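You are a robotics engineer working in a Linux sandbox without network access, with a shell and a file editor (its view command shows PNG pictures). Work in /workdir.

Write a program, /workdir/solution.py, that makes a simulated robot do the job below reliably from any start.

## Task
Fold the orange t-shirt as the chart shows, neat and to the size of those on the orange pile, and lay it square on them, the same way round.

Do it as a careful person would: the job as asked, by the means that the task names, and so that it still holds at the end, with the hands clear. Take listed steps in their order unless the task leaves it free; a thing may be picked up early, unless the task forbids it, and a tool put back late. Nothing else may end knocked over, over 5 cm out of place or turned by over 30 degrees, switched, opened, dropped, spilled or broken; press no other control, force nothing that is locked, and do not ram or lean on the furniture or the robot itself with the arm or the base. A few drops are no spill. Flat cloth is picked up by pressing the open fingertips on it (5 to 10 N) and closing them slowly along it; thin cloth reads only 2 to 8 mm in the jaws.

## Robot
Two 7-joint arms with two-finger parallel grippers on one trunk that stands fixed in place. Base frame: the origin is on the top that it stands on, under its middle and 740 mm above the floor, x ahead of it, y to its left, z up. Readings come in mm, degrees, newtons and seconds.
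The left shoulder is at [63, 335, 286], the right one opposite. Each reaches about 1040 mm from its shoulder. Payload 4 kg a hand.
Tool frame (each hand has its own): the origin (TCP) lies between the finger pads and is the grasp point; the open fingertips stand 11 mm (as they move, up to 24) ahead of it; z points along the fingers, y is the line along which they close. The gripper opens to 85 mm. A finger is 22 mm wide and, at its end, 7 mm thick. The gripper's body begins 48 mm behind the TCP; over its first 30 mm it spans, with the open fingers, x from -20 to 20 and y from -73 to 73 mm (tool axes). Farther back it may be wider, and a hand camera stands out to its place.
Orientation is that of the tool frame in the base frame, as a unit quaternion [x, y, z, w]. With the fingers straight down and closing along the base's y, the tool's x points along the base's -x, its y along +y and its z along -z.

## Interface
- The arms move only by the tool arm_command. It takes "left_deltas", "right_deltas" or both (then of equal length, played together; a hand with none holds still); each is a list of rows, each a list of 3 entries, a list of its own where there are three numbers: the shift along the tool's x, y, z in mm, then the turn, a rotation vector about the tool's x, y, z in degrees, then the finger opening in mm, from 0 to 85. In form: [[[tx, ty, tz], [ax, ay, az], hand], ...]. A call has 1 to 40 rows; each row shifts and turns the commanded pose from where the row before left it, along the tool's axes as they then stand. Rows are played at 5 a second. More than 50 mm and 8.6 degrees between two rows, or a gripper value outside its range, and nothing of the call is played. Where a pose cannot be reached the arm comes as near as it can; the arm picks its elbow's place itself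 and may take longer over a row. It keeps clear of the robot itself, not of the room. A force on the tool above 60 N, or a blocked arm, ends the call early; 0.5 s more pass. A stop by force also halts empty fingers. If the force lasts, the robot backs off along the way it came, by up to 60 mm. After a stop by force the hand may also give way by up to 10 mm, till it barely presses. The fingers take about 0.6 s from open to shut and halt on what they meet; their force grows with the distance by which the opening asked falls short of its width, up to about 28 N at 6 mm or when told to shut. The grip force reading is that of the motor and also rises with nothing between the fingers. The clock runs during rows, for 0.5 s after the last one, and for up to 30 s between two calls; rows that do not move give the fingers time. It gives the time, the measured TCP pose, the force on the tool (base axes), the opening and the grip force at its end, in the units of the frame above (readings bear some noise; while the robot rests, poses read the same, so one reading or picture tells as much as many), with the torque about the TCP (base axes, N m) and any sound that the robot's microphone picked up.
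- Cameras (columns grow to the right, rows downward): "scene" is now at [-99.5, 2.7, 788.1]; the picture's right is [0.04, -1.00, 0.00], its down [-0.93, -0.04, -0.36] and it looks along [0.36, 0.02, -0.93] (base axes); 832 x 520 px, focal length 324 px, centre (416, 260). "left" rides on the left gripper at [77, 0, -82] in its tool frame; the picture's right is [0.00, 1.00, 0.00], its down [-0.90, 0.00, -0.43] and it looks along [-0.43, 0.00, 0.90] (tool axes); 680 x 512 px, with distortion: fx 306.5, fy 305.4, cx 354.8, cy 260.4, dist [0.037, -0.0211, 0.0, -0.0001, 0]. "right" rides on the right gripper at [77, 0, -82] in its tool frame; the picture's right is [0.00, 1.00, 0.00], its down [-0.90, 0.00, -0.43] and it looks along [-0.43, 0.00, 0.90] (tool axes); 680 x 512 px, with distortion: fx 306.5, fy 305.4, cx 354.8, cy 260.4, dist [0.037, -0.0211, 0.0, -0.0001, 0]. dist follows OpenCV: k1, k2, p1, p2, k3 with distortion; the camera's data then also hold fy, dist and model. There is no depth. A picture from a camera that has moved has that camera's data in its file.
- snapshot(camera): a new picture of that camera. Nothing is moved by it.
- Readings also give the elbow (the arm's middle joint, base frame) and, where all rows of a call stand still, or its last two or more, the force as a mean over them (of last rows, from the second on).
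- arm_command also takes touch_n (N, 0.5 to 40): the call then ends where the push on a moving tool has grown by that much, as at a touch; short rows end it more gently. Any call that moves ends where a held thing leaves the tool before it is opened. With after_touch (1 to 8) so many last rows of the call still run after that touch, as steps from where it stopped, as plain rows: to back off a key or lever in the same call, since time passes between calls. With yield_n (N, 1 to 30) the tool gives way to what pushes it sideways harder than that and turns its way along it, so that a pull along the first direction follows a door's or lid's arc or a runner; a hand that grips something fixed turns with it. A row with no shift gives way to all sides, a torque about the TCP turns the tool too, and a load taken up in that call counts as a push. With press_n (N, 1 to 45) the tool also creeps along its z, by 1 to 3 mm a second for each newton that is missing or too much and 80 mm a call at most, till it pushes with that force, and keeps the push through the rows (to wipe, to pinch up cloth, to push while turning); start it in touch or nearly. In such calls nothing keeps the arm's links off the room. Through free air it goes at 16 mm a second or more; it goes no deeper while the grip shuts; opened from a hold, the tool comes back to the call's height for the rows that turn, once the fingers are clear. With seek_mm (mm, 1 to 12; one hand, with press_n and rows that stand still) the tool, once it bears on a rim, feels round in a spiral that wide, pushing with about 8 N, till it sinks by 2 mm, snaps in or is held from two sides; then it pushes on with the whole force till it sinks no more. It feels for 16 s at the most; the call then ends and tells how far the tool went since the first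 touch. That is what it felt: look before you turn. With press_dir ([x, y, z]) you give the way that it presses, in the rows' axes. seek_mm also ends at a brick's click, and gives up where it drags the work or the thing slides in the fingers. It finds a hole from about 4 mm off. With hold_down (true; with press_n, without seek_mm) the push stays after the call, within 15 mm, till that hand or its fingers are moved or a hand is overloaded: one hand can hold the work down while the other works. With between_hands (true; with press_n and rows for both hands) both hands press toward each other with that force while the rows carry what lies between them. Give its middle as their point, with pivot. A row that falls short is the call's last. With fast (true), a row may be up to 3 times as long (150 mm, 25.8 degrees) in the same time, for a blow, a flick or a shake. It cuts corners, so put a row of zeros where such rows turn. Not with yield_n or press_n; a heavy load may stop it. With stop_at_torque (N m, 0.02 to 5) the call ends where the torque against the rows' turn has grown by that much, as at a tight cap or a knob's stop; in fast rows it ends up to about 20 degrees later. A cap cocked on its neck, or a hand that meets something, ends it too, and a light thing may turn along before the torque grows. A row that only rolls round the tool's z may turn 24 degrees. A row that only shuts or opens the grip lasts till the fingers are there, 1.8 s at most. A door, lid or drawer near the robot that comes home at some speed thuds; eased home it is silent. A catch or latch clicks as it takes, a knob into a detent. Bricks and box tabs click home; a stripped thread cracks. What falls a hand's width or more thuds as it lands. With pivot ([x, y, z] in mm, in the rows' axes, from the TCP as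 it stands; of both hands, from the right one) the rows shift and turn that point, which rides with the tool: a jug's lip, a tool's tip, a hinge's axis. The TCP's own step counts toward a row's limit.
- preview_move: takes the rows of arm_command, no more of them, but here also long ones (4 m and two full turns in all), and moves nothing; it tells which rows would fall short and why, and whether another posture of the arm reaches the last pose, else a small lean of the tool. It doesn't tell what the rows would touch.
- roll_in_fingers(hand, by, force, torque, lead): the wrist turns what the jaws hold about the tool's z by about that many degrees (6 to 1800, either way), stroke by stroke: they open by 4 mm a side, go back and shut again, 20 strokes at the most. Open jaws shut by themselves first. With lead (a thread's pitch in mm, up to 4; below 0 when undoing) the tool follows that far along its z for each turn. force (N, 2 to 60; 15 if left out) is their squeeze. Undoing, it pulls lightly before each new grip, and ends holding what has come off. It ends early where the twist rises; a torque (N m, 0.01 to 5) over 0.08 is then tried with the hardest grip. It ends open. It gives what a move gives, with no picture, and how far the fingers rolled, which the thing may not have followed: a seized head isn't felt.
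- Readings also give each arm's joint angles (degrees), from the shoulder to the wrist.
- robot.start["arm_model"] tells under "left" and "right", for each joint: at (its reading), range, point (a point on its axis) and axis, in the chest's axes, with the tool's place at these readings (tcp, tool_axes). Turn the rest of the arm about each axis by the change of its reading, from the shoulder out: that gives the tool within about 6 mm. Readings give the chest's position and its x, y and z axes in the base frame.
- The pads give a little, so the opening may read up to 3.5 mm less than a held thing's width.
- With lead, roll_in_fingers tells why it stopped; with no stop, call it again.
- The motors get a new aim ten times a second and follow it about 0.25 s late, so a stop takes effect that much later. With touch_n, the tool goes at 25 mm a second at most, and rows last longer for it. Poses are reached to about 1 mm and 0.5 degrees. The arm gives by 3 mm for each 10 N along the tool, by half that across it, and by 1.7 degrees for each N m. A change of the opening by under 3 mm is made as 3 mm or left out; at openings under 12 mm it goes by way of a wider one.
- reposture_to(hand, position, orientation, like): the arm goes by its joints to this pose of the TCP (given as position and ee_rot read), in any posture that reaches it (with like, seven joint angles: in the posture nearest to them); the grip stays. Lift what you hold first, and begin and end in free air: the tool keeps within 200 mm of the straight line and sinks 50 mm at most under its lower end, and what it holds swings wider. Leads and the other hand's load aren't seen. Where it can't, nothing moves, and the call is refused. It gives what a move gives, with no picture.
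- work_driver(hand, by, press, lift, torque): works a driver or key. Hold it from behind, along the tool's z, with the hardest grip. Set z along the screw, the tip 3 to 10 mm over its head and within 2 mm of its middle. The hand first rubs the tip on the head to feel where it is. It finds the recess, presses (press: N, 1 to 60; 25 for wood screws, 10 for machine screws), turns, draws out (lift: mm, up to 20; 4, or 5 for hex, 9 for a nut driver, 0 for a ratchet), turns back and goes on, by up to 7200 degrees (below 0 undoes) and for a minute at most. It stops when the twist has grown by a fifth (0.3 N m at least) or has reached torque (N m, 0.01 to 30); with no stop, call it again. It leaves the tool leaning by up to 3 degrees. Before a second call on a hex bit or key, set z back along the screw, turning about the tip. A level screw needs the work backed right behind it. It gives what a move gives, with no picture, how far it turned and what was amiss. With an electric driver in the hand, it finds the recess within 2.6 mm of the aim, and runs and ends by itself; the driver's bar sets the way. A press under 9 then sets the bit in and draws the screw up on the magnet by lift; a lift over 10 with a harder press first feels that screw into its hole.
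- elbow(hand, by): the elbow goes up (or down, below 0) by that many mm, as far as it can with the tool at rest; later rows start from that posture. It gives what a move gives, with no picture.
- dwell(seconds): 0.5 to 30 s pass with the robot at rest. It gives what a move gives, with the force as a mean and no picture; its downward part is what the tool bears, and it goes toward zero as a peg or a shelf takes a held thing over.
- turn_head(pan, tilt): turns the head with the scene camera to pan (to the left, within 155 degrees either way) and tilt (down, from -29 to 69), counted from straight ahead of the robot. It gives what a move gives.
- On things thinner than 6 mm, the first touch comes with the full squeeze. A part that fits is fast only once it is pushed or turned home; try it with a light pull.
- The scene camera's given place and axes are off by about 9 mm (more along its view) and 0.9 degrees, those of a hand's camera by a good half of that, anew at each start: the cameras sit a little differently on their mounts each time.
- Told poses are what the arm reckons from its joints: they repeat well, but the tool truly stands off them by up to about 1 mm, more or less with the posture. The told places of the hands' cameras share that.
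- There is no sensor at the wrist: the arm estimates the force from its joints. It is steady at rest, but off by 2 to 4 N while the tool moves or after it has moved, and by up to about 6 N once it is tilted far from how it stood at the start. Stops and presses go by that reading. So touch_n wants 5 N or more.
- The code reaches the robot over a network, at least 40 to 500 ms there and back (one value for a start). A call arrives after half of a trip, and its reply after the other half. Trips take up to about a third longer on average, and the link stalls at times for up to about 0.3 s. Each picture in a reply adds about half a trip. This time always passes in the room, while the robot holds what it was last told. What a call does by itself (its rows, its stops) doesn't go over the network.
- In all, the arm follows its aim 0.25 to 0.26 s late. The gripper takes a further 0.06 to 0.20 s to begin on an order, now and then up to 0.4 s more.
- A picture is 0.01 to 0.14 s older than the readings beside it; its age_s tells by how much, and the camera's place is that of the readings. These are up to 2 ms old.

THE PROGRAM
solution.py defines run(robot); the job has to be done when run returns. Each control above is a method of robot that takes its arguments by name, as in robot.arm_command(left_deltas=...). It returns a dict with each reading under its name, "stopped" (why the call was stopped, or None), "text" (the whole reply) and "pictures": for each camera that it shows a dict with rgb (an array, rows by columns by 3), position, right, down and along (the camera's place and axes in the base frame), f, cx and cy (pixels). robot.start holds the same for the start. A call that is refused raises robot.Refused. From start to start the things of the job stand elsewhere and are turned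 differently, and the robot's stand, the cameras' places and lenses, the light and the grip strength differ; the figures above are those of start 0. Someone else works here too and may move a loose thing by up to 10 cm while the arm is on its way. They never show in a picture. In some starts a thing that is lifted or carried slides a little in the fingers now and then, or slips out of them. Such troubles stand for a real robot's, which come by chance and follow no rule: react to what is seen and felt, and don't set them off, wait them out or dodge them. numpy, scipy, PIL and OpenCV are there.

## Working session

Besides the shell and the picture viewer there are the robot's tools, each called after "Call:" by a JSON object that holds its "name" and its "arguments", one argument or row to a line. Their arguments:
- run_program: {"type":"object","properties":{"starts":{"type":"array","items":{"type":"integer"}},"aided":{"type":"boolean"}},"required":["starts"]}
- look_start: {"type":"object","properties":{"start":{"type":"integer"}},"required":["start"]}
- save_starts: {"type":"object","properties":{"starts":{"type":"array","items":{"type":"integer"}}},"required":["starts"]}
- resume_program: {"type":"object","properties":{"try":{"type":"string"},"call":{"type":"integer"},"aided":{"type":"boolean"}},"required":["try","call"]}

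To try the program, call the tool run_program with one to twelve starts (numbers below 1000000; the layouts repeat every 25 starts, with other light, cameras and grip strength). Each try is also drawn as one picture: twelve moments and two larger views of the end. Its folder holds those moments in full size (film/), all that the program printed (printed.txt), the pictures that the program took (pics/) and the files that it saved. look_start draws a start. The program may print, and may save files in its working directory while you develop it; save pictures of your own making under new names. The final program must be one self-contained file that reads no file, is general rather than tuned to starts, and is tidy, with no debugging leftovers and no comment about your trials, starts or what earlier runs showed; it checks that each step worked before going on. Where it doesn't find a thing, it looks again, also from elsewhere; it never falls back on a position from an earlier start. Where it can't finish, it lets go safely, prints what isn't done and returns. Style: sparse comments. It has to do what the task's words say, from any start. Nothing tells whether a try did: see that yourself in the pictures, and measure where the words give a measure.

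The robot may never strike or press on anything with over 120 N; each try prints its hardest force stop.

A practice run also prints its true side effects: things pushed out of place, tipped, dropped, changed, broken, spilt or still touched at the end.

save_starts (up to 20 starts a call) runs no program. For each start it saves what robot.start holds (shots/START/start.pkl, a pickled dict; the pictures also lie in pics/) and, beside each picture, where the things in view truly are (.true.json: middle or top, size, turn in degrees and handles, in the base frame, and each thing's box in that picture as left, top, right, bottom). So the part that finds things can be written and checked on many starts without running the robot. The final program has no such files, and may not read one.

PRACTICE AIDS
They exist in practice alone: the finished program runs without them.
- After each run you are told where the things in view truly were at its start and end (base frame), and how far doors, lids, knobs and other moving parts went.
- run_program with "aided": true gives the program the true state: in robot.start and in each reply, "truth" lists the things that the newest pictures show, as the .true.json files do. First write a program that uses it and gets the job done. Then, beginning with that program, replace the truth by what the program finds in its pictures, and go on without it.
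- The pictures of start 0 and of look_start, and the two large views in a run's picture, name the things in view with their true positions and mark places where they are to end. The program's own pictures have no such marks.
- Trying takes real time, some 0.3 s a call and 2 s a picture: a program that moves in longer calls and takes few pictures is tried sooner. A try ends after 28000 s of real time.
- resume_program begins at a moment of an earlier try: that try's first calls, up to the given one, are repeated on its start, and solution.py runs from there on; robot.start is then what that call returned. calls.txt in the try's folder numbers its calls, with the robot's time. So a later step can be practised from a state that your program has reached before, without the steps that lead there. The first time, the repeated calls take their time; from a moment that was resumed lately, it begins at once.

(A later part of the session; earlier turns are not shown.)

```bash
cd /workdir; cat dev/job.py
```

```text
# ---------------------------------------------------------------- the job

def placed(views, error, z):
    """Where the pixels that go with each view lie on the level z, given the camera's error."""
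    return np.array([View(view.picture, error).ground(pixels, z) for view, pixels in views])


class Job:
    def __init__(self, robot):
        self.robot, self.arms = robot, Arms(robot)
        self.errors, self.tries = {camera: np.zeros(6) for camera in ("scene", *HANDS)}, 0

    def look(self, camera):
        reply = self.robot.snapshot(camera=camera)
        self.last = reply  # DEV
        return View(reply["pictures"][camera], self.errors[camera])

    @staticmethod
    def parked():
        places = {h: vec(380, 1.45 * SHOULDER[h][1], 330) for h in HANDS}
        return {h: np.r_[p, heading(h, p) + 180, 0, 0] for h, p in places.items()}

    def park(self):
        if not self.arms.travel(self.parked(), hold=PARKED):
            raise Failed("the arms could not get out of the way")
        self.arms.unwind()

    def overhead(self, hand, point, turn):
        """A picture by that hand, turned that far from its easiest pose."""
        yaw = heading(hand, point) + 180 + turn
        self.arms.travel({**self.parked(), hand: np.r_[point - 45 * way(yaw), 320, yaw, 0, 0]}, {hand: 85.}, ROUGHLY)
        return self.look(hand)

    def find_shirt(self):
        for pan in (0, -35, 35):
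            self.robot.turn_head(pan=pan, tilt=69)
            view = self.look("scene")
            hem = find_hem(view)
            edge = hem and front_edge(view, np.r_[POSTS, hull(hem.outline)])
            if edge:
                return view, hem, edge
        raise Failed("the loose shirt's hem and the table's edge were not found")

    def view_pile(self, guess):
        """Two opposite views of the pile, each with the pixel of its print; None where there is no pile."""
        self.hand, views = min(HANDS, key=lambda h: norm(guess - SHOULDER[h][:2])), []
        for turn in (-90, 90, -60, 120):
            view = self.overhead(self.hand, guess, turn)
            pile = find_pile(view, 35., guess)
            if pile:
                views.append((view, view.pixels(raised(pile.mark, 35.))))
                guess = pile.frame.origin
            if len(views) == 2:
                return views
            if not views and turn > 0:
                return None

    def search_pile(self, scene, hem, edge):
        """Tries the other orange patches, of which the trunk may hide much."""
        patches = [p for p in scene.outlines(30., 1200.) if depth_in(hem.outline, p.mean(0)) < -20]
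        patches.sort(key=lambda p: -area(p) / max(edge.local(p.mean(0))[0], 200))
        while patches:
            near = [norm(p.mean(0) - patches[0].mean(0)) < 230 for p in patches]
            guess = cv2.minEnclosingCircle(np.vstack([p for p, k in zip(patches, near) if k]).astype(np.float32))[0]
            patches = [p for p, k in zip(patches, near) if not k]
            views = self.view_pile(vec(*guess))
            if views:
                return views
        raise Failed("the pile was not found")

    def measure_pile(self, views):
        error = self.errors[self.hand]
        mark = placed(views, error, self.top).mean(0)
        a, b = (find_pile(View(view.picture, error), self.top - 8, mark) for view, _ in views)
        frame = Frame((a.frame.origin + b.frame.origin) / 2, angle(a.frame.u + b.frame.u))
        self.pile = Folded(frame, (a.length + b.length) / 2, (a.width + b.width) / 2, mark)

    def view_hem(self, hand, hem):
        """Views by that hand from different sides, each with the pixels of the hem's corners."""
        middle, line = hem.corners.mean(0), hem.corners[1] - hem.corners[0]
        square, views = np.clip((angle(line) - 90 - heading(hand, middle)) % 180, 45, 135), []
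        for turn, shift in ((square, 80), (square, -80), (square - 180, -80), (-100, 0), (100, 0)):
            view = self.overhead(hand, middle + shift * unit(line), turn)
            seen = find_hem(view)
            if seen and norm(seen.corners - hem.corners).max() < 70:
                views.append((view, view.pixels(raised(seen.corners, 3.))))
            if len(views) == 3:
                break
        log('   hem views', hand, len(views))  # DEV
        if not views:
            raise Failed("the hem's corners were not seen from above")
        return views

    def survey(self):
        """Finds the things and corrects the cameras: all their views have to agree with each other."""
        self.park()
        scene, hem, edge = self.find_shirt()
        piles = self.search_pile(scene, hem, edge)
        hems = {h: self.view_hem(h, hem) for h in sorted(HANDS, key=lambda h: h != self.hand)}
        hems["scene"] = [(scene, scene.pixels(raised(hem.corners, 3.)))]
        doubt = np.r_[np.outer((.6, .6, 1), (7, 7, 12, .7, .7, .7)).ravel(), 20]

        def split(x):
            return dict(zip(hems, x[:18].reshape(3, 6))), 40 + x[18]

        def misfit(x):
            errors, top = split(x)
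            groups = np.vstack([placed(hems[c], errors[c], 3.) for c in hems]), placed(piles, errors[self.hand], top)
            return np.concatenate([*((group - group.mean(0)).ravel() for group in groups), x / doubt])

        fit = least_squares(misfit, np.zeros(19))
        self.errors, self.top = split(fit.x)
        log('   misfit', np.round(np.sqrt((fit.fun[:-19] ** 2).mean()), 2))  # DEV
        self.measure_pile(piles)
        scene = View(scene.picture, self.errors["scene"])
        self.hem = find_hem(scene)
        on_table = np.r_[POSTS, hull(self.hem.outline), self.pile_corners(0.)[:, :2]]
        self.edge = front_edge(scene, on_table) or edge
        clutter = self.clutter(scene)
        table = Table(self.edge, on_table, self.pile, clutter, scene.place)
        log_survey(self, scene, piles, hems, self.hem.corners, clutter)  # DEV
        self.plan = best_plan(table, self.arms, self.hem, self.pile, self.top)

    def pile_corners(self, z, margin=0.):
        half = vec(self.pile.length, self.pile.width) / 2 + margin
        return raised(self.pile.frame.world(half * vec((1, 1), (1, -1), (-1, -1), (-1, 1))), z)

    def clutter(self, scene):
        """Other coloured things, the chart's drawings among them, may stand anywhere along their rays."""
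        points = []
        for patch in scene.outlines(150., 150., View.coloured):
            pixel = scene.pixels(raised(patch.mean(0), 150.))
            foot, head = (raised(scene.ground(pixel, z), z) for z in (0., 280.))
            known = depth_in(self.hem.outline, foot[:2]) > -40 or norm(foot[:2] - self.pile.frame.origin) < 230
            if area(patch) < 8000 and not known and self.edge.local(foot)[0] > 0 and norm(patch.mean(0)) < 800:
                points.append(patch.mean(0))
                if capsule_gap(head[None], np.zeros(1), self.arms.obstacles + TRUNK).min() > 10:
                    self.arms.obstacles.append((foot, head, 60))
        return points

    def outline(self, tag=None):
        """The shirt's outline, bridged where the camera post hides it."""
        view = self.look("scene")
        tag and (log_truth(tag, self.last), log_view(tag, view))  # DEV
        view.blank(np.r_[self.pile_corners(0., 14.), self.pile_corners(self.top, 14.)])
        loops = view.outlines(4., 12000.)
        if not loops:
            raise Failed("the shirt is not to be seen")
        loop = min(loops, key=lambda o: norm(o.mean(0) - self.frame.at(240)))
        return along(loop[(abs(loop[:, 1]) > 42) | (loop[:, 0] > 112)], 2.)

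    def play(self, move, step):
        self.arms.take(move)
        self.arms.lay(move, step)
        self.park()

    def locate(self, expected, side):
        """Finds the shirt anew, with that side open or (0) none; gives its outline in its own frame."""
        loop = self.outline()
        self.frame = find_spread(loop, expected, side) if side else find_strip(loop, expected)
        return self.frame.local(loop)

    def spread(self):
        self.park()
        hem = find_hem(self.look("scene"))
        if hem is None:
            raise Failed("the hem's corners are not to be seen")
        self.frame = self.plan.first
        self.play(spreading(hem, self.frame), 36.)
        self.outline('flat')  # DEV
        points = self.locate(self.frame, self.plan.side)
        log('spread', I(np.ptp(points, axis=0)), I(area(points) / 1000), I(self.plan.first.local(self.frame.at(240))))  # DEV
        if np.ptp(points[:, 0]) < LENGTH - 45 or area(points) < .7 * area(OUTLINE):
            raise Failed("the shirt does not lie flat")

    def on_table(self, points, side):
        """Moves points in from that side of the shirt as far as they hang over the table's edge."""
        over = (14 - self.edge.local(self.frame.world(points))[:, 0]).clip(0)
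        return points - np.outer(over / max(abs(self.frame.v @ self.edge.u), .5), vec(0, side))

    def fold_side(self, side):
        points, crease = self.locate(self.frame, side), self.pile.width / 2
        sleeve = self.on_table(points[abs(points[:, 0] - SLEEVE[0]) < 22], side)
        points = self.on_table(vec((20, border(points, 1, side, 20, 120)(20)), sleeve[(side * sleeve[:, 1]).argmax()]), side)
        log('side', side, I(self.frame.origin), I(self.frame.degrees), I(points))  # DEV
        if (side * points[:, 1]).min() < crease:
            raise Failed("a side of the shirt is out of reach")
        self.play(side_fold(self.frame, points, side, crease), 25.)
        points = self.frame.local(self.outline('drag' if side == self.plan.side else 'strip'))
        flank = [side * border(points, 1, side, u - 30, u + 30)(u) for u in (40, 160, 280, 410)]
        log('crease', I(flank))  # DEV
        if max(flank) > crease + 35:
            raise Failed("a side of the shirt is not folded in")

    def drag(self, side, goal, open_side):
        points = self.frame.local(self.outline())
        points = vec(*[(u, border(points, 1, side, u - 30, u + 30)(u)) for u in DRAG_POINTS])
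        log('drag', I(points))  # DEV
        self.play(dragging(self.frame, points, side, goal), 22.)
        self.outline('half' if open_side else 'moved')  # DEV
        self.locate(goal, open_side)
        log('dragged', I(goal.local(self.frame.at(vec(0, LENGTH)))))  # DEV
        if (-side * goal.local(self.frame.at(vec(0, LENGTH)))[:, 1]).max() > (24, 32, 45)[self.tries]:
            raise Failed("the shirt did not come along")

    def fold_hem(self):
        points = self.locate(self.frame, 0)
        frame = self.frame
        log('strip', [I(border(points, 1, s, u - 30, u + 30)(u)) for s in (-1, 1) for u in (40, 160, 280, 410)])  # DEV
        if points[:, 0].max() < 330:
            raise Failed("the shirt does not lie at its full length")
        v = vec(*[border(points, 1, side, 10, 90)(20) - VAR['hin'] * side for side in (-1, 1)])
        points = np.c_[[border(points, 0, -1, at - 20, at + 20)(at) for at in v * 82 / abs(v)], v]
        expected = Frame(frame.at(SHOULDER_LINE - self.plan.pull), frame.degrees)
        move = hem_fold(frame, points, self.plan.pull, expected)
        self.arms.take(move)
        self.arms.carry(move, 24., stop=-2)
        shoulders = find_shoulders([self.look(h) for h in HANDS], expected, vec(-82, 82))
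        log_truth('lift', self.last)  # DEV
        log('shoulders', self.plan.pull, I(expected.local(shoulders.origin)), I(shoulders.degrees - frame.degrees))  # DEV
        self.arms.lay(hem_fold(frame, points, self.plan.pull, shoulders), 22., start=-2)
        self.frame = Frame(shoulders.at(-107), shoulders.degrees)
        self.park()

    def view_folded(self):
        """The folded shirt from above, and its outline in its own frame."""
        view = self.overhead(self.hand, self.frame.origin, 0.)
        self.seen = view  # DEV
        log_truth('pack', self.last)  # DEV
        view.blank(np.r_[self.pile_corners(0., 14.), self.pile_corners(self.top, 14.)])
        loops = view.outlines(12., 25000.)
        if not loops:
            raise Failed("the folded shirt is not to be seen")
        loop = min(loops, key=lambda o: norm(o.mean(0) - self.frame.origin))
        box = fit_box(loop, self.frame.degrees)
        if max(abs(box.length - self.pile.length - 15), abs(box.width - self.pile.width - 10)) > 50:
            raise Failed("the shirt is not folded to the pile's size")
        self.frame = box.frame
        return box, box.frame.local(loop)

    def stack(self):
        views = self.view_pile(self.pile.frame.origin)
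        if not views:
            raise Failed("the pile is gone")
        self.measure_pile(views)
        log('pile', I(self.pile.frame.origin), round(self.pile.frame.degrees, 1), I([self.pile.length, self.pile.width]))  # DEV
        box, points = self.view_folded()
        v = vec(-1, 1) * VAR['tv']
        ends = vec(*[border(points, 0, 1, at - 12, at + 12)(at) for at in v])
        # The hem may hide the shoulders, which slope away from the collar.
        pins = np.c_[np.minimum(ends, box.length / 2 - .45 * (abs(v) - COLLAR_TIP)) - VAR['gather'] - 4 * self.tries, v]
        move = transfer(box.frame, pins, min((ends - pins[:, 0]).max() + 8, 70), self.pile.frame, self.top)
        log('pack', I(box.frame.origin), I(box.frame.degrees), I([box.length, box.width]), I(ends), I(pins), I(move.bite))  # DEV
        self.n = getattr(self, 'n', 0) + 1  # DEV
        log_view(f'pack{self.n}', self.seen, box.frame, 12., box.frame.world(np.r_[pins, np.c_[ends, v]]))  # DEV
        self.park()
        self.arms.take(move)
        self.arms.carry(move, 26., stop=1)
        views, patch = [self.look(h) for h in HANDS], lattice(np.arange(-10, 32, 2), np.arange(-30, 31, 2))
        left = [lying(views, box.frame.world(pin + patch), 3.).mean() for pin in pins]
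        held = [self.arms.reply[h + "_gripper_width"] for h in HANDS]
        log('left behind', np.round(left, 2), held); log_truth('up', self.last)  # DEV
        [(log_view(f'up{self.n}{h[0]}', w, box.frame, 3., box.frame.world(pins)), cv2.imwrite(f'o_raw{self.n}{h[0]}.png', w.rgb[..., ::-1])) for h, w in zip(HANDS, views)]  # DEV
        if max(left) > (.3, .3, .6)[self.tries] or min(held) < (4.6, 4.2, 2.5)[self.tries]:
            raise Failed("a layer of the shirt stayed on the table")
        self.arms.carry(move, 26., 1, -4)
        self.robot.dwell(seconds=1)
        peek(self, 'hang')  # DEV
        self.arms.hook = lambda: peek(self, 'laid')  # DEV
        self.arms.lay(move, 22., -4)
        self.park()

    def inspect(self):
        view = self.overhead(self.hand, self.pile.frame.origin, 0.)
        log_truth('end', self.last)  # DEV
        log_view('end', view, self.pile.frame, self.top + 18, self.pile_corners(0.))  # DEV
        top = find_pile(view, self.top + 18, self.pile.frame.origin)
        log('end', top and (I(self.pile.frame.local(top.frame.origin)), round(wrap(top.frame.degrees - self.pile.frame.degrees), 1), I([top.length, top.width]), I(self.pile.frame.local(top.mark) - self.pile.frame.local(self.pile.mark))))  # DEV
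        log_side(self)  # DEV
        self.park()

    def attempt(self, step, *args):
        """A step that fails is undone, as far as the hands still hold it, and begun again with a new look."""
        for self.tries in range(3):
            try:
                return step(*args)
            except Failed:
                log('RETRY', step.__name__, __import__('sys').exc_info()[1])  # DEV
                self.arms.put_back()
                if self.tries == 2:
                    raise
                self.park()

    def work(self):
        self.attempt(self.survey)
        side, first, second, third, _ = self.plan
        self.attempt(self.spread)
        self.attempt(self.fold_side, side)
        if apart(first, second):
            self.attempt(self.drag, side, second, -side)
        self.attempt(self.fold_side, -side)
        if apart(second, third):
            self.attempt(self.drag, -side, third, 0)
        self.attempt(self.fold_hem)
        self.attempt(self.stack)
        self.inspect()


def run(robot):
    VAR.update(PER.get(round(robot.start['pictures']['scene']['f'], 2), {})); log('VAR', VAR)  # DEV
    job = Job(robot)
    try:
        job.work()
    except (Failed, robot.Refused) as trouble:
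        print("Not done:", trouble)
        log('FAILED', trouble)  # DEV
        job.arms.let_go()
        with suppress(Failed, robot.Refused):
            job.park()
```

Call:
{"name": "run_program", "arguments": {
  "starts": [0,2,3,4,6,8,9,11,14,16,20,23],
  "aided": true
}}

```text
start 0: the program ran to its end; ended at 524 s after 229 calls; force stops 0; side effects: none; picture: runs/019_start0/film.png
truly, at the start (base frame, mm): orange t-shirt middle [66.0, -145.0, 23.0], its own corners (two of the hem, then the upper outer ends) [[191.0, 34.0, 2.0], [239.0, -290.0, 2.0], [-18.0, -210.0, 1.0], [-43.0, -130.0, 1.0]], the middle of its top edge [12.0, -184.0, 34.0], 38% lying open; folded orange t-shirt middle [114.0, -535.0, 31.0], turned 108.0 degrees; folded orange t-shirt middle [116.0, -544.0, 10.0], turned 105.0 degrees
truly, at the end (base frame, mm): orange t-shirt middle [136.0, -530.0, 52.0], its own corners (two of the hem, then the upper outer ends) [[66.0, -633.0, 58.0], [2.0, -491.0, 57.0], [86.0, -468.0, 51.0], [177.0, -576.0, 48.0]], the middle of its top edge [38.0, -565.0, 52.0], 32% lying open; folded orange t-shirt middle [114.0, -535.0, 31.0], turned 108.0 degrees; folded orange t-shirt middle [116.0, -544.0, 10.0], turned 105.0 degrees

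start 2: the program ran to its end; ended at 399 s after 175 calls; force stops 0; side effects: none; picture: runs/019_start2/film.png
truly, at the start (base frame, mm): orange t-shirt middle [177.0, -177.0, 23.0], its own corners (two of the hem, then the upper outer ends) [[353.0, -46.0, 2.0], [296.0, -369.0, 2.0], [77.0, -212.0, 1.0], [79.0, -128.0, 1.0]], the middle of its top edge [113.0, -197.0, 35.0], 37% lying open; folded orange t-shirt middle [225.0, -543.0, 31.0], turned 103.0 degrees; folded orange t-shirt middle [225.0, -553.0, 10.0], turned 100.0 degrees
truly, at the end (base frame, mm): orange t-shirt middle [233.0, -548.0, 53.0], its own corners (two of the hem, then the upper outer ends) [[136.0, -638.0, 52.0], [102.0, -509.0, 59.0], [238.0, -591.0, 57.0], [250.0, -547.0, 46.0]], the middle of its top edge [125.0, -572.0, 48.0], 30% lying open; folded orange t-shirt middle [225.0, -543.0, 31.0], turned 103.0 degrees; folded orange t-shirt middle [225.0, -553.0, 10.0], turned 100.0 degrees

start 3: the program ran to its end; ended at 406 s after 178 calls; force stops 0; side effects: race tee is still touched; picture: runs/019_start3/film.png
truly, at the start (base frame, mm): orange t-shirt middle [182.0, -159.0, 23.0], its own corners (two of the hem, then the upper outer ends) [[156.0, 58.0, 2.0], [407.0, -152.0, 2.0], [162.0, -264.0, 1.0], [90.0, -221.0, 1.0]], the middle of its top edge [167.0, -225.0, 35.0], 38% lying open; folded orange t-shirt middle [473.0, -360.0, 31.0], turned 125.0 degrees; folded orange t-shirt middle [472.0, -357.0, 10.0], turned 122.0 degrees
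truly, at the end (base frame, mm): orange t-shirt middle [172.0, -19.0, 7.0], its own corners (two of the hem, then the upper outer ends) [[-24.0, 136.0, 12.0], [54.0, 200.0, 17.0], [291.0, -111.0, 13.0], [193.0, -158.0, 21.0]], the middle of its top edge [316.0, -178.0, 2.0], 56% lying open; folded orange t-shirt middle [473.0, -360.0, 31.0], turned 125.0 degrees; folded orange t-shirt middle [472.0, -357.0, 10.0], turned 122.0 degrees
Not done: the hands could not get above the cloth

start 4: the program ran to its end; ended at 459 s after 205 calls; force stops 0; side effects: none; picture: runs/019_start4/film.png
truly, at the start (base frame, mm): orange t-shirt middle [153.0, -183.0, 23.0], its own corners (two of the hem, then the upper outer ends) [[317.0, -39.0, 2.0], [286.0, -365.0, 2.0], [55.0, -226.0, 1.0], [50.0, -142.0, 1.0]], the middle of its top edge [90.0, -208.0, 35.0], 38% lying open; folded orange t-shirt middle [148.0, -612.0, 31.0], turned 115.0 degrees; folded orange t-shirt middle [151.0, -615.0, 10.0], turned 112.0 degrees
truly, at the end (base frame, mm): orange t-shirt middle [149.0, -618.0, 53.0], its own corners (two of the hem, then the upper outer ends) [[83.0, -740.0, 52.0], [-3.0, -597.0, 41.0], [159.0, -653.0, 51.0], [175.0, -623.0, 50.0]], the middle of its top edge [50.0, -668.0, 49.0], 31% lying open; folded orange t-shirt middle [148.0, -612.0, 31.0], turned 115.0 degrees; folded orange t-shirt middle [151.0, -615.0, 10.0], turned 112.0 degrees

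start 6: the program ran to its end; ended at 477 s after 184 calls; force stops 0; side effects: none; picture: runs/019_start6/film.png
truly, at the start (base frame, mm): orange t-shirt middle [180.0, -122.0, 23.0], its own corners (two of the hem, then the upper outer ends) [[208.0, 95.0, 2.0], [401.0, -171.0, 2.0], [135.0, -219.0, 1.0], [77.0, -159.0, 1.0]], the middle of its top edge [150.0, -182.0, 35.0], 38% lying open; folded orange t-shirt middle [439.0, -375.0, 31.0], turned 134.0 degrees; folded orange t-shirt middle [442.0, -374.0, 10.0], turned 131.0 degrees
truly, at the end (base frame, mm): orange t-shirt middle [433.0, -391.0, 52.0], its own corners (two of the hem, then the upper outer ends) [[383.0, -510.0, 49.0], [305.0, -409.0, 51.0], [357.0, -358.0, 50.0], [473.0, -439.0, 52.0]], the middle of its top edge [332.0, -449.0, 49.0], 30% lying open; folded orange t-shirt middle [439.0, -375.0, 31.0], turned 134.0 degrees; folded orange t-shirt middle [442.0, -374.0, 10.0], turned 131.0 degrees

start 8: the program ran to its end; ended at 241 s after 102 calls; force stops 0; side effects: none; picture: runs/019_start8/film.png
truly, at the start (base frame, mm): orange t-shirt middle [333.0, -274.0, 23.0], its own corners (two of the hem, then the upper outer ends) [[307.0, -57.0, 2.0], [559.0, -266.0, 2.0], [314.0, -379.0, 1.0], [242.0, -335.0, 1.0]], the middle of its top edge [319.0, -339.0, 35.0], 38% lying open; folded orange t-shirt middle [589.0, -475.0, 31.0], turned 134.0 degrees; folded orange t-shirt middle [592.0, -475.0, 10.0], turned 131.0 degrees; folding chart middle [161.0, -632.0, 133.0], turned 144.0 degrees
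truly, at the end (base frame, mm): orange t-shirt middle [389.0, -292.0, 11.0], its own corners (two of the hem, then the upper outer ends) [[568.0, -291.0, 11.0], [488.0, -371.0, 56.0], [321.0, -223.0, 18.0], [276.0, -315.0, 17.0]], the middle of its top edge [210.0, -207.0, 2.0], 41% lying open; folding chart middle [161.0, -632.0, 133.0], turned 144.0 degrees; folded orange t-shirt middle [592.0, -477.0, 31.0], turned 134.0 degrees; folded orange t-shirt middle [593.0, -475.0, 10.0], turned 131.0 degrees
Not done: an edge of the shirt is not where it should be

start 9: the program ran to its end; ended at 446 s after 191 calls; force stops 0; side effects: none; picture: runs/019_start9/film.png
truly, at the start (base frame, mm): orange t-shirt middle [82.0, -166.0, 23.0], its own corners (two of the hem, then the upper outer ends) [[221.0, 3.0, 2.0], [243.0, -324.0, 2.0], [-7.0, -224.0, 1.0], [-25.0, -142.0, 1.0]], the middle of its top edge [25.0, -201.0, 35.0], 38% lying open; folded orange t-shirt middle [149.0, -533.0, 31.0], turned 78.0 degrees; folded orange t-shirt middle [151.0, -532.0, 10.0], turned 76.0 degrees
truly, at the end (base frame, mm): orange t-shirt middle [159.0, -545.0, 52.0], its own corners (two of the hem, then the upper outer ends) [[32.0, -582.0, 51.0], [62.0, -454.0, 58.0], [173.0, -505.0, 51.0], [140.0, -604.0, 46.0]], the middle of its top edge [55.0, -524.0, 59.0], 31% lying open; folded orange t-shirt middle [149.0, -533.0, 31.0], turned 78.0 degrees; folded orange t-shirt middle [151.0, -532.0, 10.0], turned 76.0 degrees

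start 11: the program ran to its end; ended at 499 s after 211 calls; force stops 0; side effects: none; picture: runs/019_start11/film.png
truly, at the start (base frame, mm): orange t-shirt middle [96.0, -185.0, 23.0], its own corners (two of the hem, then the upper outer ends) [[229.0, -12.0, 2.0], [262.0, -339.0, 2.0], [9.0, -247.0, 1.0], [-12.0, -165.0, 1.0]], the middle of its top edge [40.0, -222.0, 35.0], 38% lying open; folded orange t-shirt middle [119.0, -541.0, 31.0], turned 118.0 degrees; folded orange t-shirt middle [122.0, -543.0, 10.0], turned 115.0 degrees
truly, at the end (base frame, mm): orange t-shirt middle [169.0, -524.0, 48.0], its own corners (two of the hem, then the upper outer ends) [[93.0, -625.0, 51.0], [29.0, -498.0, 56.0], [153.0, -517.0, 46.0], [159.0, -524.0, 47.0]], the middle of its top edge [70.0, -569.0, 47.0], 30% lying open; folded orange t-shirt middle [119.0, -541.0, 31.0], turned 118.0 degrees; folded orange t-shirt middle [122.0, -543.0, 10.0], turned 115.0 degrees
Not done: the folded shirt is not to be seen

start 14: the program ran to its end; ended at 531 s after 228 calls; force stops 1, the hardest at 60 N; side effects: none; picture: runs/019_start14/film.png
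truly, at the start (base frame, mm): orange t-shirt middle [120.0, -146.0, 23.0], its own corners (two of the hem, then the upper outer ends) [[277.0, 6.0, 2.0], [263.0, -321.0, 2.0], [25.0, -194.0, 1.0], [16.0, -111.0, 1.0]], the middle of its top edge [59.0, -175.0, 35.0], 38% lying open; folded orange t-shirt middle [198.0, -560.0, 31.0], turned 97.0 degrees; folded orange t-shirt middle [198.0, -568.0, 10.0], turned 95.0 degrees
truly, at the end (base frame, mm): orange t-shirt middle [210.0, -567.0, 51.0], its own corners (two of the hem, then the upper outer ends) [[119.0, -667.0, 51.0], [82.0, -478.0, 49.0], [194.0, -523.0, 46.0], [216.0, -592.0, 54.0]], the middle of its top edge [95.0, -575.0, 49.0], 32% lying open; folded orange t-shirt middle [198.0, -560.0, 31.0], turned 97.0 degrees; folded orange t-shirt middle [198.0, -568.0, 10.0], turned 95.0 degrees

start 16: the program ran to its end; ended at 309 s after 147 calls; force stops 0; side effects: none; picture: runs/019_start16/film.png
truly, at the start (base frame, mm): orange t-shirt middle [154.0, -105.0, 23.0], its own corners (two of the hem, then the upper outer ends) [[233.0, 99.0, 2.0], [356.0, -205.0, 2.0], [87.0, -188.0, 1.0], [44.0, -116.0, 1.0]], the middle of its top edge [110.0, -156.0, 35.0], 38% lying open; folded orange t-shirt middle [498.0, -345.0, 31.0], turned 137.0 degrees; folded orange t-shirt middle [503.0, -346.0, 10.0], turned 135.0 degrees
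truly, at the end (base frame, mm): orange t-shirt middle [519.0, -348.0, 52.0], its own corners (two of the hem, then the upper outer ends) [[453.0, -486.0, 52.0], [364.0, -373.0, 53.0], [452.0, -333.0, 47.0], [555.0, -405.0, 50.0]], the middle of its top edge [459.0, -422.0, 47.0], 31% lying open; folded orange t-shirt middle [499.0, -347.0, 31.0], turned 136.0 degrees; folded orange t-shirt middle [504.0, -347.0, 10.0], turned 135.0 degrees

start 20: the program ran to its end; ended at 534 s after 247 calls; force stops 0; side effects: none; picture: runs/019_start20/film.png
truly, at the start (base frame, mm): orange t-shirt middle [61.0, -161.0, 23.0], its own corners (two of the hem, then the upper outer ends) [[209.0, 0.0, 2.0], [213.0, -328.0, 2.0], [-31.0, -215.0, 1.0], [-45.0, -132.0, 1.0]], the middle of its top edge [2.0, -193.0, 35.0], 38% lying open; folded orange t-shirt middle [124.0, -547.0, 31.0], turned 94.0 degrees; folded orange t-shirt middle [124.0, -553.0, 10.0], turned 91.0 degrees
truly, at the end (base frame, mm): orange t-shirt middle [121.0, -561.0, 52.0], its own corners (two of the hem, then the upper outer ends) [[26.0, -621.0, 50.0], [3.0, -489.0, 58.0], [70.0, -505.0, 52.0], [117.0, -614.0, 49.0]], the middle of its top edge [10.0, -578.0, 55.0], 31% lying open; folded orange t-shirt middle [123.0, -547.0, 31.0], turned 94.0 degrees; folded orange t-shirt middle [124.0, -553.0, 10.0], turned 91.0 degrees
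Not done: the folded shirt is not to be seen

start 23: the program ran to its end; ended at 383 s after 163 calls; force stops 0; side effects: none; picture: runs/019_start23/film.png
truly, at the start (base frame, mm): orange t-shirt middle [146.0, -101.0, 23.0], its own corners (two of the hem, then the upper outer ends) [[204.0, 109.0, 2.0], [357.0, -181.0, 2.0], [88.0, -191.0, 1.0], [38.0, -123.0, 1.0]], the middle of its top edge [107.0, -156.0, 35.0], 38% lying open; folded orange t-shirt middle [484.0, -312.0, 31.0], turned 141.0 degrees; folded orange t-shirt middle [489.0, -317.0, 10.0], turned 138.0 degrees
truly, at the end (base frame, mm): orange t-shirt middle [486.0, -300.0, 54.0], its own corners (two of the hem, then the upper outer ends) [[448.0, -421.0, 57.0], [374.0, -363.0, 60.0], [527.0, -337.0, 51.0], [481.0, -293.0, 51.0]], the middle of its top edge [411.0, -370.0, 47.0], 27% lying open; folded orange t-shirt middle [484.0, -312.0, 31.0], turned 141.0 degrees; folded orange t-shirt middle [489.0, -317.0, 10.0], turned 138.0 degrees
```

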